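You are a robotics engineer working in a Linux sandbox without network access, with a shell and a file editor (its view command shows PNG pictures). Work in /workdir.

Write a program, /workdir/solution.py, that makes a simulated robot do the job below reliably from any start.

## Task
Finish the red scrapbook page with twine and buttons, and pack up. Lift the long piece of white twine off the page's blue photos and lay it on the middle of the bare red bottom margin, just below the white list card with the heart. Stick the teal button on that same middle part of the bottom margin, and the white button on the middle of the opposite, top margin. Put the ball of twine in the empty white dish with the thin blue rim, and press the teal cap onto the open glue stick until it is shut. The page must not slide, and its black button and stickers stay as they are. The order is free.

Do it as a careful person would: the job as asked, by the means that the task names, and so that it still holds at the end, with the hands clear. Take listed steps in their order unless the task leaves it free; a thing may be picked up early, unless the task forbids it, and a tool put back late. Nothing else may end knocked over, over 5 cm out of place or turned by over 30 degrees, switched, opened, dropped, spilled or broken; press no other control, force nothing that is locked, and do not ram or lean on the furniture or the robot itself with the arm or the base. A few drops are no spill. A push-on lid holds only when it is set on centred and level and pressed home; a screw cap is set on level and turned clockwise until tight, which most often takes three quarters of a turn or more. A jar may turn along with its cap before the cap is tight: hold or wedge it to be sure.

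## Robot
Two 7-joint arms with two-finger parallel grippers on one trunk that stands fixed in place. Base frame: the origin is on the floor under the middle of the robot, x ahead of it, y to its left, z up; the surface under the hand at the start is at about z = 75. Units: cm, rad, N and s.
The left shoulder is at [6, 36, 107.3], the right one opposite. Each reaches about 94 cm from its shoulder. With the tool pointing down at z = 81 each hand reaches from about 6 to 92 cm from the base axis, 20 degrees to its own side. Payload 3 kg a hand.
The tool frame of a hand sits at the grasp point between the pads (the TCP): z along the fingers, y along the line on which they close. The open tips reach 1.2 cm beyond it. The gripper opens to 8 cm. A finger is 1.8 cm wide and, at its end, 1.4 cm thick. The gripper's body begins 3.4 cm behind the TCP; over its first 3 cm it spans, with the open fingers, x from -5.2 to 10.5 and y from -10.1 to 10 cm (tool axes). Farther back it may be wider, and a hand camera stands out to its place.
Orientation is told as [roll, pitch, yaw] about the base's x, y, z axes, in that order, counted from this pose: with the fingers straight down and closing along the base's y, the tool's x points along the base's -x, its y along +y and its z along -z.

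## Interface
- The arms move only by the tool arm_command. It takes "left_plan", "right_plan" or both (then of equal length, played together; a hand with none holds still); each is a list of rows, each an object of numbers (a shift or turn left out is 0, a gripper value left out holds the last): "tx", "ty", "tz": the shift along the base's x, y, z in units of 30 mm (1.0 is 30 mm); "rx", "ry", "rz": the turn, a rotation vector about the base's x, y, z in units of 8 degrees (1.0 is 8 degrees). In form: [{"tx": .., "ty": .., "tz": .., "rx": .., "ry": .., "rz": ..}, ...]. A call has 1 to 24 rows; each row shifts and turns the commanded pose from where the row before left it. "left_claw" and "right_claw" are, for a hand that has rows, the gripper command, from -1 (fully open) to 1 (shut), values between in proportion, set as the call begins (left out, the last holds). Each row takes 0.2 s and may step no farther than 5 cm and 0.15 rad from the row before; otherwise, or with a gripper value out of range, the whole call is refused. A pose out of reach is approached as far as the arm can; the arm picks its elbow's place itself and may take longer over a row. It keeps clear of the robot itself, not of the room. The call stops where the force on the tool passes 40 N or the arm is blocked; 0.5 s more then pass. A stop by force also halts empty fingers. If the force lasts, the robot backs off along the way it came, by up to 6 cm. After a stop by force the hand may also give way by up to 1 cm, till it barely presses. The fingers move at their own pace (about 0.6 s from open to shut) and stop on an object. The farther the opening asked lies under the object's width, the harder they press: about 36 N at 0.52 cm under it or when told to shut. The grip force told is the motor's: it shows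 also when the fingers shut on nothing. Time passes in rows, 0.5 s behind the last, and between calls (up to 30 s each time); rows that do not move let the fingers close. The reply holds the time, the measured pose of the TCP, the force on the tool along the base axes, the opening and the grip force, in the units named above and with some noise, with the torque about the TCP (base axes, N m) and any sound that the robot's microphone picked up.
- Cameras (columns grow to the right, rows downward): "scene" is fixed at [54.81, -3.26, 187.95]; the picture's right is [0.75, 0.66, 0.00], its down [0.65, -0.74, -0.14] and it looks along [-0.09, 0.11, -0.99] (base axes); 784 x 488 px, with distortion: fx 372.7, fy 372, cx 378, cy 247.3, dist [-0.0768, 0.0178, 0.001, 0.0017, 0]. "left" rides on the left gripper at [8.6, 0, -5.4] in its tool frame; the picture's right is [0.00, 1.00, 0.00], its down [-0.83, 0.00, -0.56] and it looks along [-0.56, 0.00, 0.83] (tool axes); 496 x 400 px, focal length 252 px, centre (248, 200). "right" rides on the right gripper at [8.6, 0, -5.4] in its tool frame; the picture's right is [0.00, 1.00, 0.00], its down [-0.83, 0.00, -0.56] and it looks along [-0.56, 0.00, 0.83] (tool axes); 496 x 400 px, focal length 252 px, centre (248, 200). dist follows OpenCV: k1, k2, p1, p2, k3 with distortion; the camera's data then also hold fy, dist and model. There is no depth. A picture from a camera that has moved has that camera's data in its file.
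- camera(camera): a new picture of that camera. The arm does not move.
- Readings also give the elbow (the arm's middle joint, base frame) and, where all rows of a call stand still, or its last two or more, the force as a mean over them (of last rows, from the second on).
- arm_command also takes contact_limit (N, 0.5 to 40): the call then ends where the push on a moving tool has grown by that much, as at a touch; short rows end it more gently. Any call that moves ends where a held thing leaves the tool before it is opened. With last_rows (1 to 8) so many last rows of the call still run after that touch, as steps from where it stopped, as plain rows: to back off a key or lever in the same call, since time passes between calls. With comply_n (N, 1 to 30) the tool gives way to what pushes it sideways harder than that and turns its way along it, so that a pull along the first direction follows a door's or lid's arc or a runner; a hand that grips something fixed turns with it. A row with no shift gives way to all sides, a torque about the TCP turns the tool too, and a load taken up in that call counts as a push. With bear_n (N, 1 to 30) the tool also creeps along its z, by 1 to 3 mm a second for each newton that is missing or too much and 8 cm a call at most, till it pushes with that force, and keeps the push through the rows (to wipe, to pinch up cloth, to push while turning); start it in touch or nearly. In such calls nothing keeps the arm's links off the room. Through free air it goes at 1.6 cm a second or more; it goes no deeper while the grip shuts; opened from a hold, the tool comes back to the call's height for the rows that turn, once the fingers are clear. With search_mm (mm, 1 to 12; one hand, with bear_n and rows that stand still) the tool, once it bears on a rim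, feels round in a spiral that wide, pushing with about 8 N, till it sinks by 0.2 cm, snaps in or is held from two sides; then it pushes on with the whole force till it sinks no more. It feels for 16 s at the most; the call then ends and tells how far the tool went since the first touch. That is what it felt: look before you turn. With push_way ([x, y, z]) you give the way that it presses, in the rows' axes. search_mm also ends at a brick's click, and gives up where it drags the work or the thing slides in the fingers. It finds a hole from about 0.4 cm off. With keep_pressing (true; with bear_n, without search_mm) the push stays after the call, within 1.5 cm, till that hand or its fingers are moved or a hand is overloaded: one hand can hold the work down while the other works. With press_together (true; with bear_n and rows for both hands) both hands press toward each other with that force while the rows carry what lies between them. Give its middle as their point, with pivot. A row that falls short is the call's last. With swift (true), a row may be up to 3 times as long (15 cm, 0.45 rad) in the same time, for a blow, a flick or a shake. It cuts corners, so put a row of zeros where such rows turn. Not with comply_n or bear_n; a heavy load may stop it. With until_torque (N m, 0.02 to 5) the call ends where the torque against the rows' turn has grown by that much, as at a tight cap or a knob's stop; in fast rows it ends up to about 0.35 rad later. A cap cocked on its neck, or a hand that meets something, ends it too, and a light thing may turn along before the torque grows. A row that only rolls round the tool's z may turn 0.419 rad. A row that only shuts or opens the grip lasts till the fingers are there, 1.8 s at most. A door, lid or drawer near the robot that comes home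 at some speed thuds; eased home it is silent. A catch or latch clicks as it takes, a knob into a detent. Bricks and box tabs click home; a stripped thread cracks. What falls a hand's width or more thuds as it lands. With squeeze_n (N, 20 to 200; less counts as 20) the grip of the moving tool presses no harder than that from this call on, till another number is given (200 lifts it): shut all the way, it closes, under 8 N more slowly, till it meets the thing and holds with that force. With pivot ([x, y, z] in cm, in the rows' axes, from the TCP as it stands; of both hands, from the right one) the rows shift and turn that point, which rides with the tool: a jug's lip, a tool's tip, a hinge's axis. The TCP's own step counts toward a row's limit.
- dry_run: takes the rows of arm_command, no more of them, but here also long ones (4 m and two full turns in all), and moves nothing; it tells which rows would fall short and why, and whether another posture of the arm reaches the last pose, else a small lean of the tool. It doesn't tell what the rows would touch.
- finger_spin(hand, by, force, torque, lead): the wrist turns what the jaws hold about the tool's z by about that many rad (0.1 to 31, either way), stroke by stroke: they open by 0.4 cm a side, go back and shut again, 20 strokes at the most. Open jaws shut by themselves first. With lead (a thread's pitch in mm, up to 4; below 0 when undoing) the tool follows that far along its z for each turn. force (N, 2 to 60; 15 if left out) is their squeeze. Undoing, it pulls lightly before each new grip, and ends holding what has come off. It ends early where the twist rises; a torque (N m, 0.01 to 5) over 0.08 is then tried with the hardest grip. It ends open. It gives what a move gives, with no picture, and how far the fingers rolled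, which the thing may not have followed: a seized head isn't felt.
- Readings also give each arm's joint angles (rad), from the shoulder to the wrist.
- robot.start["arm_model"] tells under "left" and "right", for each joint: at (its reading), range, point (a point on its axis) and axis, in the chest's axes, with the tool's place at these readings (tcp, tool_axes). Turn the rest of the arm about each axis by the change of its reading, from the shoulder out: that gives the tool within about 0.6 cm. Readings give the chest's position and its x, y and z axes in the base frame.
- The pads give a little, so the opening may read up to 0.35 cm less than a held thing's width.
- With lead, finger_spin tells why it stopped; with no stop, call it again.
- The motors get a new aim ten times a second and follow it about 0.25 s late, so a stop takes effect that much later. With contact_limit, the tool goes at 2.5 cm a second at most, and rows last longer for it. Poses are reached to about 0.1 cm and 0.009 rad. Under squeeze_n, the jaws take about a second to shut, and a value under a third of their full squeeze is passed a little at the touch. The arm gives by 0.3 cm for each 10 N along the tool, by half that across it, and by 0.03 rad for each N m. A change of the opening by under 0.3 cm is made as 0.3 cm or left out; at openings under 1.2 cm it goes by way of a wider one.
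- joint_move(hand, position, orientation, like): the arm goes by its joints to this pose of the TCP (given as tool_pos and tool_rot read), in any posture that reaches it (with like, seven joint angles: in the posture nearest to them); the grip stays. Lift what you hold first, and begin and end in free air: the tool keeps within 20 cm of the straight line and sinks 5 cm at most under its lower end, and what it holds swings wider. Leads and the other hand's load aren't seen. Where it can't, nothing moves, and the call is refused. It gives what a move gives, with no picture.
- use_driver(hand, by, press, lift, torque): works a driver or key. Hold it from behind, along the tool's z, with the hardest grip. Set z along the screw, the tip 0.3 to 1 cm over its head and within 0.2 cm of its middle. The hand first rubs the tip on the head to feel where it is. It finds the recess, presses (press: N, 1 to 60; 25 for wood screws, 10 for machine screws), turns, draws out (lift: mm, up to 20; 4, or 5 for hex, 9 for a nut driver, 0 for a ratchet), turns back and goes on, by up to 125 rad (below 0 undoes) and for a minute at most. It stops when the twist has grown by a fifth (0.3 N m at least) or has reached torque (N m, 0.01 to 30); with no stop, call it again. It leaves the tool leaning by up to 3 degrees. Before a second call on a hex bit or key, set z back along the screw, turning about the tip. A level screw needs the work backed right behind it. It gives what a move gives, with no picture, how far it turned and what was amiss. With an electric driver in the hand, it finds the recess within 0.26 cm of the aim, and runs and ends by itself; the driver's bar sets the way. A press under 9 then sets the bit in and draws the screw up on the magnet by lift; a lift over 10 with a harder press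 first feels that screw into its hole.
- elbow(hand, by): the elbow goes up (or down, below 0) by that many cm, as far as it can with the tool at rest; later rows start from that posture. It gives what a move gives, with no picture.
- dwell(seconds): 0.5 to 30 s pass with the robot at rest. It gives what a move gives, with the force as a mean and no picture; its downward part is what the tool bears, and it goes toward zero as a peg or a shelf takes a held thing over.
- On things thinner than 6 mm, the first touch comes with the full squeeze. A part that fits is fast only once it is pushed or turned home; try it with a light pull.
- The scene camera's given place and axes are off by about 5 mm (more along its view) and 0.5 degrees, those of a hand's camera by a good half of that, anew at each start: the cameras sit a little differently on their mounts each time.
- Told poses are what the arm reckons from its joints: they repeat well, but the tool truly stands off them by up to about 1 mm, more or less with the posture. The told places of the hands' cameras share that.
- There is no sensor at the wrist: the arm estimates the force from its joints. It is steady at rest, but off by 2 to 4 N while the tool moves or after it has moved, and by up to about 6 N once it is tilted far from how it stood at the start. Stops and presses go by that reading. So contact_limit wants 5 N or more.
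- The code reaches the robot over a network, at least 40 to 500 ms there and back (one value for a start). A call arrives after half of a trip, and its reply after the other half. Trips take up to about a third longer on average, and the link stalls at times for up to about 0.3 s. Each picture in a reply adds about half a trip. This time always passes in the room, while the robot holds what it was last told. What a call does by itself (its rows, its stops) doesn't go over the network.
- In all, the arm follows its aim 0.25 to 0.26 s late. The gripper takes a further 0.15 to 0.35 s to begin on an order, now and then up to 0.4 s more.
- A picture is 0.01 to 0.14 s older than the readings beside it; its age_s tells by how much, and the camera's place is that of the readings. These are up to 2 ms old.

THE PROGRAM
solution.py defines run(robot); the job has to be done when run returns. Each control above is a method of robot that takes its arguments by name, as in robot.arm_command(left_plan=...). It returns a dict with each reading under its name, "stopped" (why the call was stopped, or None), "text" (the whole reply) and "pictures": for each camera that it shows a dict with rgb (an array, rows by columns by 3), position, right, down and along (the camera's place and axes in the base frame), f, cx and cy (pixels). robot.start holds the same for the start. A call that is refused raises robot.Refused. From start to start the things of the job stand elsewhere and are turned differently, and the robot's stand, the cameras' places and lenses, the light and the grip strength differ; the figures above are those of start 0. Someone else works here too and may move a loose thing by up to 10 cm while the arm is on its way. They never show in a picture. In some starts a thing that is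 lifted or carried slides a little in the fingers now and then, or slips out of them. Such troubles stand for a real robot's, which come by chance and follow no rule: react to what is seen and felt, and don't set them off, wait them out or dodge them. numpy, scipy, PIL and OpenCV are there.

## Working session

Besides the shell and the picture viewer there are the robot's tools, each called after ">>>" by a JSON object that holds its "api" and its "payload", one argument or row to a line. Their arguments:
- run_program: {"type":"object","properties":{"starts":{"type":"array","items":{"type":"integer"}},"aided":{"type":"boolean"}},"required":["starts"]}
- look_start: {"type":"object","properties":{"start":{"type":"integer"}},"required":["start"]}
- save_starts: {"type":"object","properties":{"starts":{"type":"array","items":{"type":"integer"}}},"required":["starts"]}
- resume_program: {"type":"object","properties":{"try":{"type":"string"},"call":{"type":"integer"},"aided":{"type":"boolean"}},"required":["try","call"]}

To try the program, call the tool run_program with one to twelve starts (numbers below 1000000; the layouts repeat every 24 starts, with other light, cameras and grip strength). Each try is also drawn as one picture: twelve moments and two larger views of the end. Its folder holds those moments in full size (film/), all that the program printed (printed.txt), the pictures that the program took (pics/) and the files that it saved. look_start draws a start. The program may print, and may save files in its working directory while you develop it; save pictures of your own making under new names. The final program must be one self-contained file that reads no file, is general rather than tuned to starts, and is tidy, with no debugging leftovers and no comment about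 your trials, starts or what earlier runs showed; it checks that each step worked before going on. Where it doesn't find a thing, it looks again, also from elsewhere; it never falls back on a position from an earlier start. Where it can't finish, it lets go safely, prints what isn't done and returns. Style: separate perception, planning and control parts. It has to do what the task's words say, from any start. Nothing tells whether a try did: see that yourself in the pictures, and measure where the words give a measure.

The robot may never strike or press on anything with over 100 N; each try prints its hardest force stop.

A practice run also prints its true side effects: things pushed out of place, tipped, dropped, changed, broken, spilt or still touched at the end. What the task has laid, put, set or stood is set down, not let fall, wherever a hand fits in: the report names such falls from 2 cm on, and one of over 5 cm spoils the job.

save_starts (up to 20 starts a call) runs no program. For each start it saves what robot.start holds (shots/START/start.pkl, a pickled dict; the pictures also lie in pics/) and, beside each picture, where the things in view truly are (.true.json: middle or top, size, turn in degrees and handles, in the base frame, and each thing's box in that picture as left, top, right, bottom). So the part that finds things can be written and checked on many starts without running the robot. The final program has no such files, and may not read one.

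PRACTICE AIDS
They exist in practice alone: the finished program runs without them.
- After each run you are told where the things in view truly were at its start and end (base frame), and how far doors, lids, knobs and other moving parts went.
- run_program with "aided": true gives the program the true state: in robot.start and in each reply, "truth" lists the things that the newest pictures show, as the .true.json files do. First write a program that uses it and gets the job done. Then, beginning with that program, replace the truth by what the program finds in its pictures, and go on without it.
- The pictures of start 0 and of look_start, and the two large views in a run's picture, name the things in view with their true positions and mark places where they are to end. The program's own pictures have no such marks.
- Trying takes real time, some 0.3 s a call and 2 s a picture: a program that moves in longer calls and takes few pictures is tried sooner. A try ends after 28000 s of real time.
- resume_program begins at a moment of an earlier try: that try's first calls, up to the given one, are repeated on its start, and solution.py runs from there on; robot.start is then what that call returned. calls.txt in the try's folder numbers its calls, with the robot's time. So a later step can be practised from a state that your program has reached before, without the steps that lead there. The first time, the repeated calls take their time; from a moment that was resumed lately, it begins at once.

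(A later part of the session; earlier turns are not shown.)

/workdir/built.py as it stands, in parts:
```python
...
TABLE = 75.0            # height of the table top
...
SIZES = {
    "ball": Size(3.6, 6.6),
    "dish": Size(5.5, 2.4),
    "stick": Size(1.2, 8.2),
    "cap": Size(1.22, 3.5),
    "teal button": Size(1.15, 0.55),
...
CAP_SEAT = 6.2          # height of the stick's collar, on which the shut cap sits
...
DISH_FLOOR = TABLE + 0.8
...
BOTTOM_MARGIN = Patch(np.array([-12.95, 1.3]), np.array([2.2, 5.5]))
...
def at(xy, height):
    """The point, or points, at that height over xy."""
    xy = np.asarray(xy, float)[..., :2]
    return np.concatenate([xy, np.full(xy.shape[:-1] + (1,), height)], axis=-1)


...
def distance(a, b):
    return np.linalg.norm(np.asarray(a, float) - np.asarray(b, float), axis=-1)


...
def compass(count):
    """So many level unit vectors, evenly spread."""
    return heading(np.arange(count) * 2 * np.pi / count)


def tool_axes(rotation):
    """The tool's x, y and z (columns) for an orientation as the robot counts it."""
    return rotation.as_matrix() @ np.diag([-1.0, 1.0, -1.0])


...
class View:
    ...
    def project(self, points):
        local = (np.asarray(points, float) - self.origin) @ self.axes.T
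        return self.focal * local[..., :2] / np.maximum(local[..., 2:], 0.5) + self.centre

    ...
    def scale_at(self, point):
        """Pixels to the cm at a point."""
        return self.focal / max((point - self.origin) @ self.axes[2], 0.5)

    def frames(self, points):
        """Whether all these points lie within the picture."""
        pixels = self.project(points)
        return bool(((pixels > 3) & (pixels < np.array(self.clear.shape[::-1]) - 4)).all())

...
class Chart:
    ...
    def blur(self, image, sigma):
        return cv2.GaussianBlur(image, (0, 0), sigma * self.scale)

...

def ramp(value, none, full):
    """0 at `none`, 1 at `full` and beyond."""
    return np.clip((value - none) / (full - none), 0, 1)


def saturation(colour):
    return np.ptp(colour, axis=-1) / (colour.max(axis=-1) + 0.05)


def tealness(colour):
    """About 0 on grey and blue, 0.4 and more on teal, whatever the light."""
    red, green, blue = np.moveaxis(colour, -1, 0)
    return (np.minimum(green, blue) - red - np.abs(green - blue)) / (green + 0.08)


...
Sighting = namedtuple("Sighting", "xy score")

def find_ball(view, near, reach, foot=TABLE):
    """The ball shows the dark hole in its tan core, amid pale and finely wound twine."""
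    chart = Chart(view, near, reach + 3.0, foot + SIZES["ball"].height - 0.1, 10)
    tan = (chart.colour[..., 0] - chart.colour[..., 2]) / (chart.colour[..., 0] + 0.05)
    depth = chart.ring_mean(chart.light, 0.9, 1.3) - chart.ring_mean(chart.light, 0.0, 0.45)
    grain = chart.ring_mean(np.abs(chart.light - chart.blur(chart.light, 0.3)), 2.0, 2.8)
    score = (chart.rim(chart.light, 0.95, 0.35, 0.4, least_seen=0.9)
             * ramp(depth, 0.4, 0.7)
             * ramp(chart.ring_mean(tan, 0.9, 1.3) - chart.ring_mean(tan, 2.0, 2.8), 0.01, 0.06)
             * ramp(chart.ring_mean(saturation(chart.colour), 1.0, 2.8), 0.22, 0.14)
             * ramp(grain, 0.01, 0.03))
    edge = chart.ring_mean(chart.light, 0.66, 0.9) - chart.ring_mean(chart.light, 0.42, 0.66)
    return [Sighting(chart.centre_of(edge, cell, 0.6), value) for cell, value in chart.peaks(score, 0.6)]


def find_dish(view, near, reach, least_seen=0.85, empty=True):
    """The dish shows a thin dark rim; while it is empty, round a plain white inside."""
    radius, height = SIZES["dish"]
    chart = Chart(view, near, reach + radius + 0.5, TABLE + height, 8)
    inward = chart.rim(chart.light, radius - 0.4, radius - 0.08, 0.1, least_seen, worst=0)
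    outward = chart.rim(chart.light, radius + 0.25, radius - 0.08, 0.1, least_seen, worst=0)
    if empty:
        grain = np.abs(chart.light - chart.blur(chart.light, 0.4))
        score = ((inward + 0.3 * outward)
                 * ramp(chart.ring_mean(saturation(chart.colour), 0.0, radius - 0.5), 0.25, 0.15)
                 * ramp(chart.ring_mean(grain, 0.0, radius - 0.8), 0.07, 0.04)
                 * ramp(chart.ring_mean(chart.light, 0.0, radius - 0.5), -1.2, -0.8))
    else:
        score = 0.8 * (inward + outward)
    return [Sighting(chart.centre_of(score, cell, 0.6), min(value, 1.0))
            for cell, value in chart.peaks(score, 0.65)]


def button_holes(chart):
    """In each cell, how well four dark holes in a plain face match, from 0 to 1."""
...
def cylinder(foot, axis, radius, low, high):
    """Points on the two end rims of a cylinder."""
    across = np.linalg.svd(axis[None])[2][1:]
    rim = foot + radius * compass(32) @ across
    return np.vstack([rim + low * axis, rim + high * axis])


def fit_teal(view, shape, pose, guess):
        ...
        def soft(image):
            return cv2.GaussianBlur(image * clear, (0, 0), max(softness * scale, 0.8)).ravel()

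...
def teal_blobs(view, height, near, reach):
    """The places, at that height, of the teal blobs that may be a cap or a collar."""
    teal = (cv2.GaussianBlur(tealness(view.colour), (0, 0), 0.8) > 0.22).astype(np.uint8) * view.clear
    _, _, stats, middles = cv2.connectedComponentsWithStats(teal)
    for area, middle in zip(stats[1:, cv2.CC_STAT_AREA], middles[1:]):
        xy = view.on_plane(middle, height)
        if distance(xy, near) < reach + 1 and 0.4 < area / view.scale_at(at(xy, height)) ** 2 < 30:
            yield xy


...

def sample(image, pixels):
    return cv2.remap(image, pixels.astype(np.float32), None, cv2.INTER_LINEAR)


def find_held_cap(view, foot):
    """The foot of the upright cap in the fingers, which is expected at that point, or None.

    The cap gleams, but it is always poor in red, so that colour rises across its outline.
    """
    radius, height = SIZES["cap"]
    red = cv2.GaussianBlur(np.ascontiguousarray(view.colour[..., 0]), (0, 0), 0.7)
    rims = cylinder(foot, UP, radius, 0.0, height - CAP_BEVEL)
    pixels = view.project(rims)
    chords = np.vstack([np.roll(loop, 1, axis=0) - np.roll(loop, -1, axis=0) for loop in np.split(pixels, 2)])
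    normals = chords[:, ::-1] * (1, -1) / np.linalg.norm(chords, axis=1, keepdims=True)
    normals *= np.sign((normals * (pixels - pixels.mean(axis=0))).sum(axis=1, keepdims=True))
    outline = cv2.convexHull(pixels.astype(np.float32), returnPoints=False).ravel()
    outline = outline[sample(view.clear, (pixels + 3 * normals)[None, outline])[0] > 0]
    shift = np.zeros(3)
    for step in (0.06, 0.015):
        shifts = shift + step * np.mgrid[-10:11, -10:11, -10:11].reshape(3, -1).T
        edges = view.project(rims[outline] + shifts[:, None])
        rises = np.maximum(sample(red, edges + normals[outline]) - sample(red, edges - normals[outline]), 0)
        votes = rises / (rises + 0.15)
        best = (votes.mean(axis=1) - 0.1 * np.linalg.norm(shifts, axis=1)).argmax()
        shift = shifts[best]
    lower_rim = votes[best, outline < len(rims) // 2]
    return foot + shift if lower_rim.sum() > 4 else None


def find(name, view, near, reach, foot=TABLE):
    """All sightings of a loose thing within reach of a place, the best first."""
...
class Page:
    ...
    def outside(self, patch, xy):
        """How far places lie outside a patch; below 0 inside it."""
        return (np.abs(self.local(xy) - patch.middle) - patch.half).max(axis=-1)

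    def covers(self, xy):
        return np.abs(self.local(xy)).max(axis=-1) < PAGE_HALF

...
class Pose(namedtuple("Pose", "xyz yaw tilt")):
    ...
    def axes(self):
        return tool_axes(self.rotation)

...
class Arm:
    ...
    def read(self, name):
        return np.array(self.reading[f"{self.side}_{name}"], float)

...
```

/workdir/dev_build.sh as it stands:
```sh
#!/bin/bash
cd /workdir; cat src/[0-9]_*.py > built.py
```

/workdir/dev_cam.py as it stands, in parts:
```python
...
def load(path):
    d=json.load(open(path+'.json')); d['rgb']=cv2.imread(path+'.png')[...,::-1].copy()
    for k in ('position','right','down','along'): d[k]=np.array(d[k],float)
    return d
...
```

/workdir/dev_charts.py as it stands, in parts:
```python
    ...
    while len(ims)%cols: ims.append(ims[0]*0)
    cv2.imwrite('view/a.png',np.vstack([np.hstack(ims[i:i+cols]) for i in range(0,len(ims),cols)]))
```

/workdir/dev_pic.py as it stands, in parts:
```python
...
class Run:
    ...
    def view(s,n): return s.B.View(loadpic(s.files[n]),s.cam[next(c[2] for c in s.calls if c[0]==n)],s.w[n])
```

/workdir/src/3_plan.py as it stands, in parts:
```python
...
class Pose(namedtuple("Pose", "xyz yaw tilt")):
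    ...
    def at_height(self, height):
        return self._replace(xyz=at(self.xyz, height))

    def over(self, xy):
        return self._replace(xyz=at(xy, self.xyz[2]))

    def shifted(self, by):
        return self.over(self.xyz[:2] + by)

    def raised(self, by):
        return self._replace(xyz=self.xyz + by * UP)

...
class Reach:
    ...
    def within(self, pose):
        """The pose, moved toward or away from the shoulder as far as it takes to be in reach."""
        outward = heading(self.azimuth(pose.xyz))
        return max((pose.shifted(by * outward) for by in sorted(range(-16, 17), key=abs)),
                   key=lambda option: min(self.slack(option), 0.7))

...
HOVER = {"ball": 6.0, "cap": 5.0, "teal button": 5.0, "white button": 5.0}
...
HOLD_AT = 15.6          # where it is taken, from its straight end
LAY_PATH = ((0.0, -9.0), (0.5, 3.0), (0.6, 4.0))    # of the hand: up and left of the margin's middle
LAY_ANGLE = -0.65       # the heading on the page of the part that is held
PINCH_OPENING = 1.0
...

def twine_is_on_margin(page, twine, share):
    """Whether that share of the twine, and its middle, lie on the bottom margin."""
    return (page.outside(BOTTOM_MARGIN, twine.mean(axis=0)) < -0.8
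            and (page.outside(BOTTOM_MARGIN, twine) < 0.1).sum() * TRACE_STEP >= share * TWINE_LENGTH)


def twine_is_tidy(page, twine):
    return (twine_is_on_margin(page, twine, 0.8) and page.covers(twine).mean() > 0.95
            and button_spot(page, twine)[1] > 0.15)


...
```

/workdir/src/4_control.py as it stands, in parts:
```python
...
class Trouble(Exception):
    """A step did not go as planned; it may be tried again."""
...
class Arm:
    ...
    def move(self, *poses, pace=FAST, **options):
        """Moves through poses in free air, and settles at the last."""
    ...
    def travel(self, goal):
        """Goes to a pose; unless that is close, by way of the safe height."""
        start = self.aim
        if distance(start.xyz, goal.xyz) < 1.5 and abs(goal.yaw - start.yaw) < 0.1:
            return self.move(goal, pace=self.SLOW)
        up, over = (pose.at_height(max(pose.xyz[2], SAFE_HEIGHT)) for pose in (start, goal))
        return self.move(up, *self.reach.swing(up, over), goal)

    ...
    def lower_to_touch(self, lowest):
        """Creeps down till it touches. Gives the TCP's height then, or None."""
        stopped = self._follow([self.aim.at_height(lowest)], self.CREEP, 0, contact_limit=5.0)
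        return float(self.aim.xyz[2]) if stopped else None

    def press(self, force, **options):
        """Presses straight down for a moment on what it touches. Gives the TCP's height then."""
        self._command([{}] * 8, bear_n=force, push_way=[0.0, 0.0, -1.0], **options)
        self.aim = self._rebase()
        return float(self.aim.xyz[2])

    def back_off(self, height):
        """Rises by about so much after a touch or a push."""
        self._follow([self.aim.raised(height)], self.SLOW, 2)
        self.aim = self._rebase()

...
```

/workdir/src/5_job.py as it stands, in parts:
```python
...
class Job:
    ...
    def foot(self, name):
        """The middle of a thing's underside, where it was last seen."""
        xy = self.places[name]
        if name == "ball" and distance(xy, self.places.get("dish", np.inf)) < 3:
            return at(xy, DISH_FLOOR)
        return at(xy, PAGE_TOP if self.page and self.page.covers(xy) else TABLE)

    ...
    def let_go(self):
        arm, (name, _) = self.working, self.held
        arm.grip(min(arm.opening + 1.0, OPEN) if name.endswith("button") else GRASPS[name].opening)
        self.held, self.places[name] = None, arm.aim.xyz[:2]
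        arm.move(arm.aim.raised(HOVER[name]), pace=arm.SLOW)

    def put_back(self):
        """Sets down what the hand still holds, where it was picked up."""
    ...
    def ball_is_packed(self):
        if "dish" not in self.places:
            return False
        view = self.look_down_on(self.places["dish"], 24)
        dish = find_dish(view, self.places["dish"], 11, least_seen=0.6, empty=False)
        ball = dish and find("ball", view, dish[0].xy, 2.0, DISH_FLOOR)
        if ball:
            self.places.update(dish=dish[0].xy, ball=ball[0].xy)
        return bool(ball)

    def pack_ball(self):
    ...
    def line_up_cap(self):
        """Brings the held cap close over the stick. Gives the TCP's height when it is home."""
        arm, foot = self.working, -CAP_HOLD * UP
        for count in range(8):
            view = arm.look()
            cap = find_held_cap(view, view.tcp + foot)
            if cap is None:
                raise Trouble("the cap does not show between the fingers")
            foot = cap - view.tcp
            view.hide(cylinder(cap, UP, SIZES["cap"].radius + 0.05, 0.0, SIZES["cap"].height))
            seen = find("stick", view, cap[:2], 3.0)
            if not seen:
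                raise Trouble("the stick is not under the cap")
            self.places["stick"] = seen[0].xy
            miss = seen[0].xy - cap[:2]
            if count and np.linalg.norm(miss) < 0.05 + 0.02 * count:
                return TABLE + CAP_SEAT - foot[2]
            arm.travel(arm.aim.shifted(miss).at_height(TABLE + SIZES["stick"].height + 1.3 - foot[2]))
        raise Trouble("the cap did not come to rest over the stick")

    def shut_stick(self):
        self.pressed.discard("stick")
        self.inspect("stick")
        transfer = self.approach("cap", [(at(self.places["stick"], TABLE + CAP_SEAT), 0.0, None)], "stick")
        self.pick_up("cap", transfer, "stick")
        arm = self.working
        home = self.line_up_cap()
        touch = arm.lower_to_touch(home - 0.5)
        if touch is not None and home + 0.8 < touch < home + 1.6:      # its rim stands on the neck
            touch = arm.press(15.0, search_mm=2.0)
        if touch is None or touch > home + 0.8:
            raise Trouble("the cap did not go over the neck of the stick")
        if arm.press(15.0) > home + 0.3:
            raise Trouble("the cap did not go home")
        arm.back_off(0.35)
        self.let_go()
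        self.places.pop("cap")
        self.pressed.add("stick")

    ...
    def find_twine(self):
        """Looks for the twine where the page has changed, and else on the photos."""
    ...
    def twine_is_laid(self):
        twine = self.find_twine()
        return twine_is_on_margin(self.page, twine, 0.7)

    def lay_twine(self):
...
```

```bash
cd /workdir && python - <<'E'
import re
p='src/1_see.py'; s=open(p).read()
a=s.index('def find_ball('); b=s.index('def find_dish(')
open('/tmp/old_find_ball.py','w').write(s[a:b])
new='''def find_ball(view, near, reach, foot=TABLE):
    """The ball is a round, pale patch of fine grain, whichever way up it lies."""
    radius, height = SIZES["ball"]
    light = np.log(view.colour.mean(axis=-1) + 0.03)
    grain = soften(np.abs(light - soften(light, 1.0)), 1.0)
    grain = np.log(grain / np.median(grain) + 1)
    tinted = ramp(saturation(soften(view.colour, 1.0)), 0.15, 0.25)

    def match(places):
        centres = at(places, foot + height / 2)
        sight = centres - view.origin
        right = np.cross(sight, view.axes[1])
        across = np.stack([right, np.cross(sight, right)], axis=1)
        across /= np.linalg.norm(across, axis=-1, keepdims=True)
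        swell = 1 / np.sqrt(1 - np.minimum(radius ** 2 / (sight ** 2).sum(axis=-1), 0.5))
        spokes = swell[:, None, None] * (compass(32) @ across)
        *body, inner, outer = (view.project(centres[:, None] + ring * spokes)
                               for ring in (0.4 * radius, 0.7 * radius, radius, radius + 0.5))
        seen = sample(view.clear, inner) * sample(view.clear, outer)
        outline = seen * np.tanh((sample(grain, inner) - sample(grain, outer)) / 0.6)
        body = np.hstack([*body, inner])
        return (outline.sum(axis=1) / np.maximum(seen.sum(axis=1), 24)
                * ramp(np.percentile(sample(grain, body), 40, axis=1), 1.1, 1.5)
                * ramp(sample(tinted, body).mean(axis=1), 0.25, 0.12))

    places = square_grid(near, reach + 0.5, 0.5)
    places = square_grid(places[match(places).argmax()], 0.6, 0.06)
    scores = match(places)
    weights = np.maximum(scores - 0.9 * scores.max(), 1e-9)
    least = 0.3 if foot == DISH_FLOOR else 0.6      # the dish's rim blurs the outline
    return [Sighting(weights @ places / weights.sum(), scores.max())] if scores.max() > least else []


'''
s=s[:a]+new+s[b:]
s=s.replace('''def sample(image, pixels):
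    return cv2.remap(image, pixels.astype(np.float32), None, cv2.INTER_LINEAR)


''','')
s=s.replace('''def ramp(value, none, full):''','''def sample(image, pixels):
    return cv2.remap(image, pixels.astype(np.float32), None, cv2.INTER_LINEAR)


def soften(image, sigma):
    return cv2.GaussianBlur(np.ascontiguousarray(image), (0, 0), sigma)


def ramp(value, none, full):''')
s=s.replace("return cv2.GaussianBlur(image, (0, 0), sigma * self.scale)","return soften(image, sigma * self.scale)")
s=s.replace("cv2.GaussianBlur(image * clear, (0, 0), max(softness * scale, 0.8)).ravel()","soften(image * clear, max(softness * scale, 0.8)).ravel()")
s=s.replace("(cv2.GaussianBlur(tealness(view.colour), (0, 0), 0.8) > 0.22)","(soften(tealness(view.colour), 0.8) > 0.22)")
s=s.replace("cv2.GaussianBlur(np.ascontiguousarray(view.colour[..., 0]), (0, 0), 0.7)","soften(view.colour[..., 0], 0.7)")
open(p,'w').write(s)
p='src/0_head.py'; s=open(p).read()
s=s.replace('''def tool_axes(rotation):''','''def square_grid(middle, half, step):
    """Places a step apart, up to `half` from the middle along x and y."""
    count = round(half / step)
    return np.asarray(middle) + step * np.mgrid[-count:count + 1, -count:count + 1].reshape(2, -1).T


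def tool_axes(rotation):''')
open(p,'w').write(s)
E
./dev_build.sh
cat > /tmp/ball3.py <<'E'
import sys; sys.path.insert(0,'/workdir')
import built as B, pickle, numpy as np, time
np.set_printoptions(precision=2,suppress=True,linewidth=200)
S=pickle.load(open('/tmp/ballset.pkl','rb'))
R=[]; t=time.time()
for d,n,tag,v,b in S:
    v.colour=v.colour.astype(np.float32)
    framed=v.frames(B.cylinder(B.at(b,b[2]-3.3),B.UP,3.6,1,6)); foot=B.DISH_FLOOR if b[2]>78.8 else 75
    sv=tag.startswith('survey')
    s=B.find('ball',v,v.origin[:2],28) if sv else B.find('ball',v,b[:2]+(0.7,-0.5),3,foot)
    R.append((d,n,tag.split('/')[0][:8],framed and (not sv or B.distance(v.origin[:2],b[:2])<28),(s[0].xy-b[:2]) if s else None,s[0].score if s else 0,b))
print((time.time()-t)/len(S))
for tag in sorted({r[2] for r in R}):
    T=[r for r in R if r[2]==tag]
    ok=[r for r in T if r[4] is not None and np.linalg.norm(r[4])<1]; e=np.array([r[4] for r in ok])
    print(tag,len(ok),'bias',e.mean(0),'sd',e.std(0),'max',np.abs(e).max(0),'score',np.percentile([r[5] for r in ok],(0,5,25,50,100)))
    print(' missed',[(r[0],r[1]) for r in T if r[3] and r[4] is None])
    print(' false',[(r[0],r[1],round(float(r[5]),2),r[4]+r[6][:2],r[3]) for r in T if r[4] is not None and np.linalg.norm(r[4])>=1])
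E
python /tmp/ball3.py
```

```text
0.11106609137712327
ball_is_ 65 bias [ 0.09 -0.01] sd [0.07 0.07] max [0.25 0.24] score [0.81 0.88 0.95 0.98 1.  ]
 missed []
 false []
pack_bal 96 bias [-0.01  0.03] sd [0.09 0.06] max [0.27 0.21] score [0.79 0.88 0.96 0.99 1.  ]
 missed []
 false []
survey 89 bias [0.13 0.02] sd [0.15 0.16] max [0.48 0.5 ] score [0.62 0.77 0.87 0.93 1.  ]
 missed [('020_start84', 15), ('020_start89', 9), ('020_start89', 11), ('024_start108', 15)]
 false [('020_start77', 9, 0.64, array([68.95, 33.06]), False), ('020_start84', 7, 0.74, array([67.36, 34.79]), False), ('020_start85', 9, 0.64, array([71.66, 22.83]), False), ('020_start89', 7, 0.69, array([67.65, 34.85]), False), ('020_start90', 9, 0.62, array([69.04, 32.98]), False), ('023_start101', 9, 0.63, array([69.28, 33.15]), False), ('023_start103', 9, 0.62, array([67.  , 27.29]), False), ('023_start98', 9, 0.82, array([67.18, 27.45]), False), ('024_start108', 7, 0.81, array([66.97, 34.87]), False), ('024_start109', 9, 0.63, array([71.82, 22.74]), False), ('024_start111', 9, 0.85, array([66.99, 27.25]), False), ('024_start112', 7, 0.68, array([67.44, 34.9 ]), False), ('024_start113', 7, 0.73, array([67.3 , 34.85]), False), ('024_start115', 7, 0.76, array([67.19, 34.67]), False)]
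```

```bash
cd /workdir && cat > /tmp/ball4.py <<'E'
import sys; sys.path.insert(0,'/workdir')
import built as B, pickle, numpy as np, time, cv2
from built import *
np.set_printoptions(precision=2,suppress=True,linewidth=200)
S=pickle.load(open('/tmp/ballset.pkl','rb'))
def feats(view,xy,foot=75):
    radius, height = SIZES["ball"]
    light = np.log(view.colour.mean(axis=-1) + 0.03)
    g0 = soften(np.abs(light - soften(light, 1.0)), 1.0)
    grain = np.log(g0 / np.median(g0) + 1)
    sat=saturation(soften(view.colour, 1.0))
    c=at(xy,foot+height/2); sight=c-view.origin; r=np.cross(sight,view.axes[1]); a=np.stack([r,np.cross(sight,r)]); a/=np.linalg.norm(a,axis=1,keepdims=True)
    sp=compass(32)@a
    body=np.hstack([view.project(c+k*radius*sp)[None] for k in(0.4,0.55,0.7,0.85)])
    L=sample(soften(light,1.5),body)[0]
    return np.r_[np.percentile(sample(grain,body),(15,40)),np.percentile(sample(sat,body),(50,90)),np.percentile(L,(10,50,90))],view.project(c),view.scale_at(c)
T=[];F=[];tiles=[]
for d,n,tag,v,b in S:
    v.colour=v.colour.astype(np.float32)
    if not tag.startswith('survey'): continue
    s=B.find('ball',v,v.origin[:2],28)
    if not s: continue
    f,px,sc=feats(v,s[0].xy)
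    if distance(s[0].xy,b[:2])<1: T.append(f)
    else:
        print(d,n,round(s[0].score,2),f); t=cv2.getRectSubPix(np.uint8(np.clip(v.colour*150,0,255)),(int(12*sc),)*2,tuple(map(float,px))); tiles.append(cv2.resize(t,(200,200)))
print(np.percentile(T,(0,5,50,95,100),axis=0))
cv2.imwrite('view/a.png',np.vstack([np.hstack(tiles[:7]),np.hstack(tiles[7:14])])[...,::-1])
E
python /tmp/ball4.py
```

```text
020_start77 9 0.64 [ 1.05  2.27  0.03  0.28 -0.34  0.11  0.24]
020_start84 7 0.74 [ 1.    1.81  0.02  0.08 -1.62 -0.52  0.22]
020_start85 9 0.64 [ 0.63  1.59  0.05  0.11 -1.58 -0.54  0.29]
020_start89 7 0.69 [ 0.64  1.62  0.05  0.08 -1.61 -0.46  0.32]
020_start90 9 0.62 [ 0.96  2.11  0.05  0.23 -0.3   0.08  0.2 ]
023_start101 9 0.63 [ 0.8   2.08  0.06  0.26 -0.22  0.21  0.3 ]
023_start103 9 0.62 [ 0.48  0.92  0.02  0.15 -1.39  0.1   0.28]
023_start98 9 0.82 [ 0.5   1.15  0.04  0.16 -1.43 -0.09  0.31]
024_start108 7 0.81 [ 0.67  1.52  0.01  0.11 -1.66 -0.34  0.22]
024_start109 9 0.63 [ 0.62  1.67  0.02  0.1  -1.61 -0.6   0.27]
024_start111 9 0.85 [ 0.51  1.01  0.01  0.05 -1.42  0.02  0.3 ]
024_start112 7 0.68 [ 0.76  1.68  0.02  0.08 -1.65 -0.5   0.26]
024_start113 7 0.73 [ 1.01  1.81  0.03  0.12 -1.71 -0.54  0.2 ]
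024_start115 7 0.76 [ 0.82  1.71  0.02  0.08 -1.74 -0.53  0.24]
[[ 0.    1.51  0.01  0.06 -1.49 -0.67 -0.37]
 [ 0.74  1.67  0.02  0.1  -0.84 -0.48 -0.28]
 [ 1.72  2.41  0.04  0.14 -0.49 -0.27 -0.1 ]
 [ 2.52  3.35  0.06  0.16 -0.31 -0.11  0.02]
 [ 3.03  3.5   0.08  0.17 -0.24 -0.04  0.06]]
```

View /workdir/view/a.png

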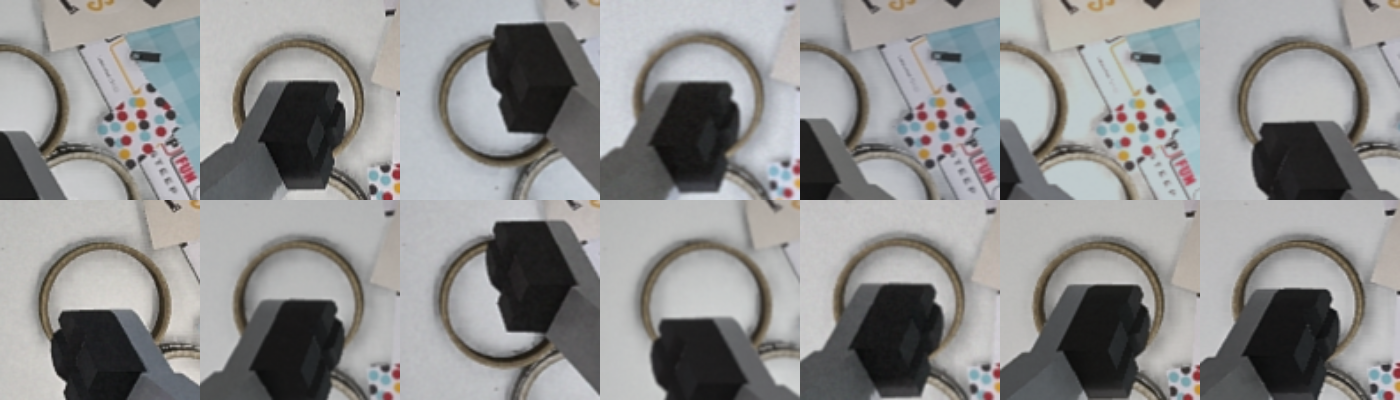

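```bash
cd /workdir && python - <<'E'
p='src/1_see.py'; s=open(p).read()
s=s.replace("    grain = np.log(grain / np.median(grain) + 1)\n","    grain = np.log(grain / np.median(grain) + 1) * view.clear\n")
s=s.replace('''    least = 0.3 if foot == DISH_FLOOR else 0.6      # the dish's rim blurs the outline
    return [Sighting(weights @ places / weights.sum(), scores.max())] if scores.max() > least else []''','''    return [Sighting(weights @ places / weights.sum(), scores.max())] if scores.max() > 0.66 else []''')
open(p,'w').write(s)
E
./dev_build.sh; python /tmp/ball3.py
```

```text
0.11352615651831163
ball_is_ 65 bias [ 0.09 -0.01] sd [0.07 0.07] max [0.25 0.24] score [0.81 0.88 0.95 0.98 1.  ]
 missed []
 false []
pack_bal 96 bias [-0.01  0.03] sd [0.09 0.06] max [0.27 0.21] score [0.79 0.88 0.96 0.99 1.  ]
 missed []
 false []
survey 88 bias [0.13 0.02] sd [0.15 0.16] max [0.48 0.5 ] score [0.71 0.78 0.88 0.93 1.  ]
 missed [('020_start84', 15), ('020_start89', 9), ('020_start89', 11), ('024_start108', 15), ('024_start114', 15)]
 false []
```

```bash
cd /workdir && python - <<'E'
p='src/5_job.py'; s=open(p).read()
def rep(a,b):
    global s
    assert s.count(a)==1,(s.count(a),a)
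    s=s.replace(a,b)
rep('''        dish = find_dish(view, self.places["dish"], 11, least_seen=0.6, empty=False)
        ball = dish and find("ball", view, dish[0].xy, 2.0, DISH_FLOOR)
        if ball:
            self.places.update(dish=dish[0].xy, ball=ball[0].xy)
        return bool(ball)
''','''        for dish in find_dish(view, self.places["dish"], 11, least_seen=0.6, empty=False):
            for ball in find("ball", view, dish.xy, 2.0, DISH_FLOOR):
                self.places.update(dish=dish.xy, ball=ball.xy)
                return True
        return False
''')
rep('''        arm.move(arm.aim.raised(HOVER[name]), pace=arm.SLOW)

    def put_back''','''        arm.back_off(HOVER[name])

    def put_back''')
rep('''Gives the TCP's height when it is home."""''','''Gives the hand's pose with the cap home."""''')
rep('''            if count and np.linalg.norm(miss) < 0.05 + 0.02 * count:
                return TABLE + CAP_SEAT - foot[2]
            arm.travel(arm.aim.shifted(miss).at_height(TABLE + SIZES["stick"].height + 1.3 - foot[2]))
        raise Trouble("the cap did not come to rest over the stick")
''','''            home = arm.aim.over(view.tcp[:2] + miss).at_height(TABLE + CAP_SEAT - foot[2])
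            if count and np.linalg.norm(miss) < 0.06 + 0.03 * count:
                return home
            arm.travel(home.raised(SIZES["stick"].height - CAP_SEAT + 1.3))
        raise Trouble("the cap did not come to rest over the stick")

    def slide_cap_on(self, home):
        """Lowers the cap over the stick's neck; where its rim catches, again a little aside."""
        arm, seat = self.working, home.xyz[2]
        for aside in np.vstack([np.zeros((2, 2)), 0.1 * compass(6), 0.18 * compass(8)]):
            touch = arm.lower_to_touch(seat - 0.5)
            if touch is None or touch > seat + 1.7:
                break
            if touch < seat + 0.7:
                return
            arm.back_off(0.4)
            arm.move(home.shifted(aside).at_height(touch + 0.4), pace=arm.SLOW)
        raise Trouble("the cap did not go over the neck of the stick")
''')
rep('''        touch = arm.lower_to_touch(home - 0.5)
        if touch is not None and home + 0.8 < touch < home + 1.6:      # its rim stands on the neck
            touch = arm.press(15.0, search_mm=2.0)
        if touch is None or touch > home + 0.8:
            raise Trouble("the cap did not go over the neck of the stick")
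        if arm.press(15.0) > home + 0.3:
''','''        self.slide_cap_on(home)
        if arm.press(15.0) > home.xyz[2] + 0.3:
''')
rep('''        twine = self.find_twine()
        return twine_is_on_margin(self.page, twine, 0.7)
''','''        return twine_is_on_margin(self.page, self.find_twine(), share=0.5, depth=0.5)
''')
open(p,'w').write(s)
p='src/4_control.py'; s=open(p).read()
rep('def press(self, force, **options):','def press(self, force):')
rep('push_way=[0.0, 0.0, -1.0], **options)','push_way=[0.0, 0.0, -1.0])')
open(p,'w').write(s)
p='src/3_plan.py'; s=open(p).read()
rep('''def twine_is_on_margin(page, twine, share):
    """Whether that share of the twine, and its middle, lie on the bottom margin."""
    return (page.outside(BOTTOM_MARGIN, twine.mean(axis=0)) < -0.8
''','''def twine_is_on_margin(page, twine, share, depth):
    """Whether that share of the twine lies on the bottom margin, and its middle that far within."""
    return (page.outside(BOTTOM_MARGIN, twine.mean(axis=0)) < -depth
''')
rep('''(twine_is_on_margin(page, twine, 0.8) and page.covers(twine).mean() > 0.95''','''(twine_is_on_margin(page, twine, share=0.68, depth=1.0) and page.covers(twine).mean() > 0.85''')
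rep('''LAY_PATH = ((0.0, -9.0), (0.5, 3.0), (0.6, 4.0))''','''LAY_PATH = ((0.3, -9.0), (0.6, 3.3), (0.6, 4.1))''')
rep('LAY_ANGLE = -0.65 ','LAY_ANGLE = -0.7  ')
open(p,'w').write(s)
E
grep -n "twine_is_laid" -A3 src/5_job.py | head; ./dev_build.sh; sed -n 1,80p dev_mock.py
```

```text
402:    def twine_is_laid(self):
403-        return twine_is_on_margin(self.page, self.find_twine(), share=0.5, depth=0.5)
404-
405-    def lay_twine(self):
--
496:                 ("lay the twine", self.lay_twine, self.twine_is_laid)]
497-        steps += [(f"stick on the {name}", partial(self.stick_button, name, margin),
498-                   partial(self.button_is_stuck, name, margin))
499-                  for name, margin in (("teal button", BOTTOM_MARGIN), ("white button", TOP_MARGIN))]
"""Control-flow smoke test: kinematic robot, perception replaced by the truth, random failures."""
import sys,pickle,numpy as np,built as B
from scipy.spatial.transform import Rotation as Ro
from dev_truth import key
K=np.array([(7.2,-6.5),(-1.5,-6.1),(-2.7,-6.4),(-3.2,-8.2),(-4.2,-8.6),(-5.5,-5.0),(-4.8,-3.8),(-2.3,-2.3)]); L=np.r_[0,np.cumsum(B.distance(K[1:],K[:-1]))]; J0=np.array([np.interp(np.arange(0,L[-1],0.2),L,c) for c in K.T]).T
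def go(s,pf,seed):
    rng=np.random.default_rng(seed); k=key(s); d=k['bm'][:2]-[56.8,5.4]; k.setdefault('cap',np.r_[d+[42,-24],0])
    W={n:k[n.split()[0]][:2].copy() for n in B.SIZES}; P=B.Page(d+[69.6,3.0],np.radians(-5)); bad=lambda:rng.random()<pf
    class Rob:
        class Refused(Exception): pass
        def __init__(r):
            r.start=pickle.load(open(f'shots/{s}/start.pkl','rb')); r.st=dict(r.start); r.held=None; r.n=0; r.t=0
        def arm_command(r,**kw):
            r.n+=1; side='left' if 'left_plan' in kw else 'right'; rows=kw[side+'_plan']; assert 1<=len(rows)<=24; r.t+=0.2*len(rows)+0.8
            p=np.array(r.st[side+'_tool_pos'],float); R=Ro.from_euler('xyz',r.st[side+'_tool_rot']); stop=None
            for w in rows:
                dp=3*np.array([w.get(a,0) for a in('tx','ty','tz')]); dr=np.radians(8*np.array([w.get(a,0) for a in('rx','ry','rz')]))
                assert np.linalg.norm(dp)<=5 and np.linalg.norm(dr)<=0.15,(dp,dr)
                p=p+dp; R=Ro.from_rotvec(dr)*R
                floor={'ball':79.9,'cap':84.25 if B.distance(p[:2],W['stick'])<1 else 78}.get(r.held,76.9 if r.st[side+'_grip_width']<0.1 else 76.5 if R.as_matrix()[2,2]<0.97 else float(P.level(p[:2]))+1.22)
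                if kw.get('contact_limit')==5 and p[2]<floor: stop='touch'; break
            if r.held and r.held!='x': W[r.held]=p[:2].copy()
            if r.held and rng.random()<pf/5: r.held=None; r.st[side+'_grip_width']=0; stop='slipped'
            if side+'_claw' in kw:
                assert -1<=kw[side+'_claw']<=1; w=(1-kw[side+'_claw'])*4; r.held=None
                if w==0 and p[2]<80:
                    for n in B.GRASPS:
                        if B.distance(W[n],p[:2])<1.5: r.held=n; w=B.GRASPS[n].width
                r.st[side+'_grip_width']=w
            r.st.update({side+'_tool_pos':p,side+'_tool_rot':R.as_euler('xyz'),'stopped':stop,'text':''}); return dict(r.st)
        def dry_run(r,**kw): return {'text':'fall short' if bad() else 'ok'}
        def joint_move(r,hand,position,orientation,like): r.st.update({hand+'_tool_pos':position,hand+'_tool_rot':orientation}); return dict(r.st)
        def camera(r,camera):
            r.n+=1; r.t+=0.5; T=B.tool_axes(Ro.from_euler('xyz',r.st[camera+'_tool_rot'])); p=dict(r.start['pictures'][camera]); ax=B.HandCamera.SEAT_AXES@T.T
            p.update(position=r.st[camera+'_tool_pos']+T@B.HandCamera.SEAT,right=ax[0],down=ax[1],along=ax[2]); return {'pictures':{camera:p}}
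    see=lambda n,near,reach:[] if bad() or B.distance(W[n],near)>reach else [B.Sighting(W[n].copy(),1.0)]
    B.find=lambda n,v,near,reach,*a,**k:see(n,near,reach); B.find_dish=lambda v,near,reach,**k:see('dish',near,reach); B.find_upright=lambda sh,v,near,reach:see('stick',near,reach)
    B.find_held_cap=lambda v,f:None if bad() else f; B.find_page=lambda v:(None,None) if bad() else (P.middle,P); B.drift=lambda *a:np.zeros(2)
    t=np.arange(110)*0.2; tw=lambda:P.place(B.BOTTOM_MARGIN.middle+rng.normal(0,0.7,2)+np.c_[1.4*np.sin(t/3.6),4.6*np.cos(t/3.6)])
    B.find_laid_twine=lambda *a:None if bad() else tw(); B.find_twine_on_photos=lambda *a:None if bad() else P.place(J0)
    r=Rob(); B.run(r); print('start',s,'calls',r.n,'time %.0f'%r.t)
if __name__=='__main__':
    for s in sys.argv[2:]: go(int(s),float(sys.argv[1]),int(s))
```

```bash
cd /workdir && python - <<'E'
p='src/5_job.py'; s=open(p).read()
s=s.replace('''        return twine_is_on_margin(self.page, self.find_twine(), share=0.5, depth=0.5)
''','''        twine = self.find_twine()
        return twine_is_on_margin(self.page, twine, share=0.5, depth=0.5)
''')
open(p,'w').write(s)
E
./dev_build.sh; python dev_mock.py 0.0 0 8 2>&1 | tail -5; python dev_mock.py 0.1 1 2 3 2>&1 | tail -12
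cat > solution.py <<'E'
import sys; sys.path.insert(0,'/workdir')
import dev_run
def run(robot): dev_run.run(robot)
E
```

```text
All done.
start 0 calls 163 time 359
All done.
start 8 calls 187 time 412
To shut the glue stick: the cap does not show between the fingers.
To shut the glue stick: the cap does not show between the fingers.
To lay the twine: the twine is not to be seen.
To shut the glue stick: the right hand was slipped.
To shut the glue stick: no hand can take the cap to its place.
To shut the glue stick: no hand can take the cap to its place.
To shut the glue stick: no hand can take the cap to its place.
Not done: shut the glue stick.
start 2 calls 289 time 587
To shut the glue stick: the cap does not show between the fingers.
All done.
start 3 calls 205 time 452
```

>>> {"api": "run_program", "payload": {
  "starts": [108,112,114,115,120,121,122,123,124,125,126,127],
  "aided": true
}}

```text
start 108: the program ran to its end; ended at 373 s after 178 calls; force stops 0; side effects: none; picture: runs/025_start108/film.png
truly, at the start (base frame, cm): long piece of twine middle [67.8, 1.9, 75.5]; page bottom margin top [56.8, 10.4, 75.0], turned -95.0 degrees; self-adhesive button middle [45.9, 8.5, 75.3], turned -11.0 degrees; page top margin top [82.5, 4.6, 75.0], turned -95.0 degrees; self-adhesive button middle [28.4, 13.2, 75.3], turned -144.0 degrees; ball of twine middle [36.6, 11.9, 78.3], turned -156.0 degrees; bead dish middle [37.6, 47.1, 76.2], turned -10.0 degrees; glue stick middle [35.7, -14.9, 79.1], turned -102.0 degrees; glue stick cap middle [42.0, -19.0, 76.7], turned -90.0 degrees; self-adhesive button middle [67.0, -23.5, 75.3], turned -90.0 degrees; self-adhesive button middle [67.5, -28.5, 75.3], turned -65.0 degrees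; ticket booth sticker middle [68.3, -3.1, 75.6], turned -90.0 degrees; film strip paper middle [59.3, 38.9, 75.0], its own corners [[56.6, 39.8, 75.0], [57.7, 36.6, 75.0], [62.0, 38.1, 75.0], [61.0, 41.3, 75.0]], 100% lying open; self-adhesive button middle [62.1, 12.5, 75.4], turned -70.0 degrees; paper camera middle [59.3, 41.2, 75.2], its own corners [[57.5, 43.4, 75.2], [56.4, 40.8, 75.2], [61.1, 38.9, 75.2], [62.2, 41.5, 75.3]], 100% lying open; short piece of twine middle [64.1, 13.7, 75.3]
truly, at the end (base frame, cm): long piece of twine middle [56.8, 11.8, 75.1]; page bottom margin top [56.8, 10.5, 75.0], turned -95.0 degrees; self-adhesive button middle [82.4, 4.4, 75.3], turned 136.0 degrees; page top margin top [82.5, 4.7, 75.0], turned -95.0 degrees; self-adhesive button middle [57.6, 8.8, 75.3], turned 147.0 degrees; ball of twine middle [37.7, 47.2, 79.1], turned -98.0 degrees; bead dish middle [37.6, 47.1, 76.2], turned -10.0 degrees; glue stick middle [35.7, -15.0, 79.1], turned -102.0 degrees; paper label middle [56.9, 45.8, 75.2], its own corners [[56.9, 47.2, 75.2], [56.4, 44.5, 75.2], [56.9, 44.3, 75.2], [57.4, 47.1, 75.2]], 100% lying open; black paper offcut middle [56.6, 43.6, 75.0], its own corners [[52.5, 44.2, 75.0], [55.8, 40.1, 75.0], [60.4, 42.5, 75.0], [57.6, 47.7, 75.0]], 100% lying open; card strip middle [58.0, -51.5, 75.0], turned -93.0 degrees; small paper flag middle [57.4, 44.3, 75.2], its own corners [[57.0, 44.0, 75.2], [57.0, 43.9, 75.2], [57.8, 43.6, 75.2], [57.7, 45.7, 75.2]], 100% lying open; white tape roll middle [59.5, 46.8, 75.7], turned -90.0 degrees; starry paper card middle [58.8, 47.6, 75.1], its own corners [[56.7, 51.1, 75.1], [56.3, 43.6, 75.1], [61.0, 44.1, 75.2], [61.2, 51.6, 75.2]], 100% lying open; seat ticket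 middle [59.2, 46.1, 75.2], its own corners [[58.0, 48.3, 75.2], [58.6, 43.6, 75.2], [60.2, 43.9, 75.2], [60.1, 48.6, 75.2]], 100% lying open; paper ticket middle [59.5, 46.9, 75.2], its own corners [[57.6, 47.7, 75.2], [59.6, 44.7, 75.2], [61.4, 46.0, 75.3], [59.4, 49.0, 75.2]], 100% lying open
truly, parts that move: press crank turns from 0 (shut) to 360 (open) degrees: 0 at the start, 0 to 0 on the way, 0 at the end
All done.

start 112: the program ran to its end; ended at 378 s after 184 calls; force stops 0; side effects: none; picture: runs/025_start112/film.png
truly, at the start (base frame, cm): long piece of twine middle [67.8, 2.0, 75.5]; page bottom margin top [56.8, 10.5, 75.0], turned -95.0 degrees; self-adhesive button middle [44.8, 1.4, 75.3], turned -49.0 degrees; page top margin top [82.5, 4.6, 75.0], turned -95.0 degrees; self-adhesive button middle [34.3, 12.1, 75.3], turned 120.0 degrees; ball of twine middle [38.1, 31.6, 78.3], turned 63.0 degrees; bead dish middle [29.5, 48.0, 76.2], turned 144.0 degrees; glue stick middle [32.7, -18.3, 79.1], turned 30.0 degrees; ticket booth sticker middle [68.3, -3.1, 75.6], turned -90.0 degrees; self-adhesive button middle [67.0, -23.5, 75.3], turned -90.0 degrees; glue stick cap middle [42.0, -19.0, 76.7], turned -90.0 degrees; film strip paper middle [59.3, 39.0, 75.0], its own corners [[56.6, 39.8, 75.0], [57.7, 36.6, 75.0], [62.0, 38.1, 75.0], [61.0, 41.4, 75.0]], 100% lying open; brown tape roll middle [68.7, 33.6, 75.3], turned -90.0 degrees; paper film frame middle [63.2, 40.6, 75.3], its own corners [[61.7, 41.2, 75.2], [62.1, 39.4, 75.2], [64.6, 40.1, 75.3], [64.2, 41.9, 75.3]], 100% lying open; paper camera middle [59.3, 41.2, 75.2], its own corners [[57.5, 43.4, 75.2], [56.4, 40.8, 75.2], [61.1, 39.0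, 75.2], [62.2, 41.5, 75.3]], 100% lying open; self-adhesive button middle [67.5, -28.5, 75.3], turned -65.0 degrees
truly, at the end (base frame, cm): long piece of twine middle [56.8, 11.4, 75.1]; page bottom margin top [57.0, 10.5, 75.0], turned -95.0 degrees; self-adhesive button middle [82.7, 4.4, 75.3], turned 121.0 degrees; page top margin top [82.7, 4.7, 75.0], turned -95.0 degrees; self-adhesive button middle [55.8, 9.4, 75.3], turned 58.0 degrees; ball of twine middle [29.5, 48.0, 79.1], turned 98.0 degrees; bead dish middle [29.5, 48.0, 76.2], turned 144.0 degrees; glue stick middle [32.8, -18.3, 79.1], turned 30.0 degrees; paper word strip middle [56.0, 46.4, 75.1], its own corners [[55.8, 47.8, 75.1], [55.7, 45.0, 75.1], [56.2, 44.9, 75.1], [56.3, 47.8, 75.1]], 100% lying open; paper label middle [56.9, 45.8, 75.2], its own corners [[56.9, 47.2, 75.2], [56.4, 44.5, 75.2], [56.9, 44.3, 75.2], [57.4, 47.1, 75.2]], 100% lying open; black paper offcut middle [56.6, 43.6, 75.0], its own corners [[52.5, 44.3, 75.0], [55.8, 40.1, 75.0], [60.4, 42.5, 75.0], [57.6, 47.7, 75.0]], 100% lying open; card strip middle [58.0, -51.5, 75.0], turned -93.0 degrees; white tape roll middle [59.4, 46.8, 75.7], turned -90.0 degrees; starry paper card middle [58.8, 47.6, 75.1], its own corners [[56.7, 51.1, 75.1], [56.2, 43.6, 75.1], [61.0, 44.1, 75.2], [61.2, 51.6, 75.2]], 100% lying open; seat ticket middle [59.2, 46.1, 75.2], its own corners [[58.0, 48.3, 75.2], [58.5, 43.6, 75.2], [60.2, 43.9, 75.2], [60.1, 48.6, 75.2]], 100% lying open; paper ticket middle [59.5, 46.9, 75.2], its own corners [[57.6, 47.7, 75.2], [59.5, 44.7, 75.2], [61.4, 46.0, 75.3], [59.4, 49.0, 75.2]], 100% lying open
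truly, parts that move: punch lever turns from -14 (shut) to 0 (open) degrees: -14 at the start, -14 to -14 on the way, -14 at the end; punch ram slides from -1 (shut) to 14 (open) mm: 12.2 at the start, 12.2 to 12.2 on the way, 12.2 at the end; press crank turns from 0 (shut) to 360 (open) degrees: 0 at the start, 0 to 0 on the way, 0 at the end
All done.

start 114: the program ran to its end; ended at 367 s after 169 calls; force stops 0; side effects: none; picture: runs/025_start114/film.png
truly, at the start (base frame, cm): long piece of twine middle [67.8, -3.1, 75.5]; page bottom margin top [56.8, 5.4, 75.0], turned -95.0 degrees; self-adhesive button middle [47.4, -0.6, 75.3], turned -63.0 degrees; page top margin top [82.5, -0.4, 75.0], turned -95.0 degrees; self-adhesive button middle [45.0, 12.4, 75.3], turned -132.0 degrees; ball of twine middle [27.8, 4.4, 78.3], turned -73.0 degrees; bead dish middle [42.7, 49.3, 76.2], turned -97.0 degrees; glue stick middle [25.9, -19.6, 79.1], turned 60.0 degrees; glue stick cap middle [42.0, -24.0, 76.7], turned -90.0 degrees; self-adhesive button middle [62.1, 7.5, 75.4], turned -70.0 degrees; short piece of twine middle [64.1, 8.7, 75.3]; brown tape roll middle [68.7, 28.6, 75.3], turned -90.0 degrees; film strip paper middle [59.3, 33.9, 75.0], its own corners [[56.6, 34.8, 75.0], [57.7, 31.6, 75.0], [62.0, 33.1, 75.0], [61.0, 36.3, 75.0]], 100% lying open; heart sticker middle [65.3, 5.0, 75.2], turned -90.0 degrees; paper camera middle [59.3, 36.2, 75.2], its own corners [[57.5, 38.4, 75.2], [56.4, 35.8, 75.2], [61.1, 33.9, 75.2], [62.2, 36.5, 75.3]], 100% lying open; paper film frame middle [63.2, 35.6, 75.3], its own corners [[61.7, 36.1, 75.2], [62.1, 34.4, 75.2], [64.6, 35.1, 75.3], [64.2, 36.9, 75.3]], 100%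 lying open
truly, at the end (base frame, cm): long piece of twine middle [56.1, 6.5, 75.1]; page bottom margin top [56.7, 5.5, 75.0], turned -95.0 degrees; self-adhesive button middle [82.5, -0.3, 75.3], turned 102.0 degrees; page top margin top [82.4, -0.3, 75.0], turned -95.0 degrees; self-adhesive button middle [56.9, 4.7, 75.3], turned 171.0 degrees; ball of twine middle [42.6, 49.4, 79.1], turned 3.0 degrees; bead dish middle [42.7, 49.3, 76.2], turned -97.0 degrees; glue stick middle [25.9, -19.6, 79.1], turned 60.0 degrees; paper word strip middle [56.0, 41.4, 75.1], its own corners [[55.8, 42.8, 75.1], [55.7, 40.0, 75.1], [56.2, 39.9, 75.1], [56.3, 42.8, 75.1]], 100% lying open; paper label middle [56.9, 40.8, 75.2], its own corners [[56.9, 42.2, 75.2], [56.4, 39.5, 75.2], [56.9, 39.3, 75.2], [57.4, 42.1, 75.2]], 100% lying open; card strip middle [58.0, -56.5, 75.0], turned -93.0 degrees; black paper offcut middle [56.6, 38.6, 75.0], its own corners [[52.5, 39.2, 75.0], [55.8, 35.1, 75.0], [60.4, 37.5, 75.0], [57.6, 42.7, 75.0]], 100% lying open; starry paper card middle [58.8, 42.6, 75.1], its own corners [[56.7, 46.1, 75.1], [56.3, 38.6, 75.1], [61.0, 39.1, 75.2], [61.2, 46.6, 75.2]], 100% lying open; small paper flag middle [57.4, 39.3, 75.2], its own corners [[57.0, 39.0, 75.2], [57.0, 38.9, 75.2], [57.8, 38.6, 75.2], [57.7, 40.7, 75.2]], 100% lying open; white tape roll middle [59.5, 41.8, 75.7], turned -90.0 degrees; paper ticket middle [59.5, 41.9, 75.2], its own corners [[57.6, 42.7, 75.2], [59.6, 39.7, 75.2], [61.4, 41.0, 75.3], [59.4, 44.0, 75.2]], 100% lying open
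truly, parts that move: punch lever turns from -14 (shut) to 0 (open) degrees: -14 at the start, -14 to -14 on the way, -14 at the end
All done.

start 115: the program ran to its end; ended at 410 s after 189 calls; force stops 0; side effects: none; picture: runs/025_start115/film.png
truly, at the start (base frame, cm): long piece of twine middle [67.8, 1.9, 75.5]; page bottom margin top [56.8, 10.4, 75.0], turned -95.0 degrees; self-adhesive button middle [47.2, -12.0, 75.3], turned -96.0 degrees; page top margin top [82.5, 4.6, 75.0], turned -95.0 degrees; self-adhesive button middle [25.1, 2.0, 75.3], turned 104.0 degrees; ball of twine middle [40.1, 20.6, 78.3], turned 162.0 degrees; bead dish middle [35.0, 57.7, 76.2], turned -43.0 degrees; glue stick middle [33.1, -12.7, 79.1], turned 38.0 degrees; glue stick cap middle [42.0, -19.0, 76.7], turned -90.0 degrees; film strip paper middle [59.3, 38.9, 75.0], its own corners [[56.6, 39.8, 75.0], [57.7, 36.6, 75.0], [62.0, 38.1, 75.0], [61.0, 41.3, 75.0]], 100% lying open; brown tape roll middle [68.7, 33.6, 75.3], turned -90.0 degrees; paper camera middle [59.3, 41.2, 75.2], its own corners [[57.5, 43.4, 75.2], [56.4, 40.8, 75.2], [61.1, 38.9, 75.2], [62.2, 41.5, 75.3]], 100% lying open; paper film frame middle [63.2, 40.6, 75.3], its own corners [[61.7, 41.1, 75.2], [62.1, 39.4, 75.2], [64.6, 40.1, 75.3], [64.2, 41.9, 75.3]], 100% lying open; paper pennant middle [59.6, 41.7, 75.2], its own corners [[58.3, 41.7, 75.2], [58.3, 41.5, 75.2], [61.4, 40.5, 75.3], [60.4, 43.1, 75.2]], 100% lying open; paper clock face middle [59.5, 41.6, 75.1], its own corners [[58.1, 42.9, 75.1], [58.1, 40.1, 75.1], [61.0, 40.2, 75.2], [61.0, 43.1, 75.2]], 100% lying open; round paper tag middle [62.7, 42.9, 75.3], its own corners [[60.8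, 44.8, 75.2], [60.8, 40.8, 75.3], [64.7, 41.0, 75.4], [64.7, 45.1, 75.3]], 100% lying open
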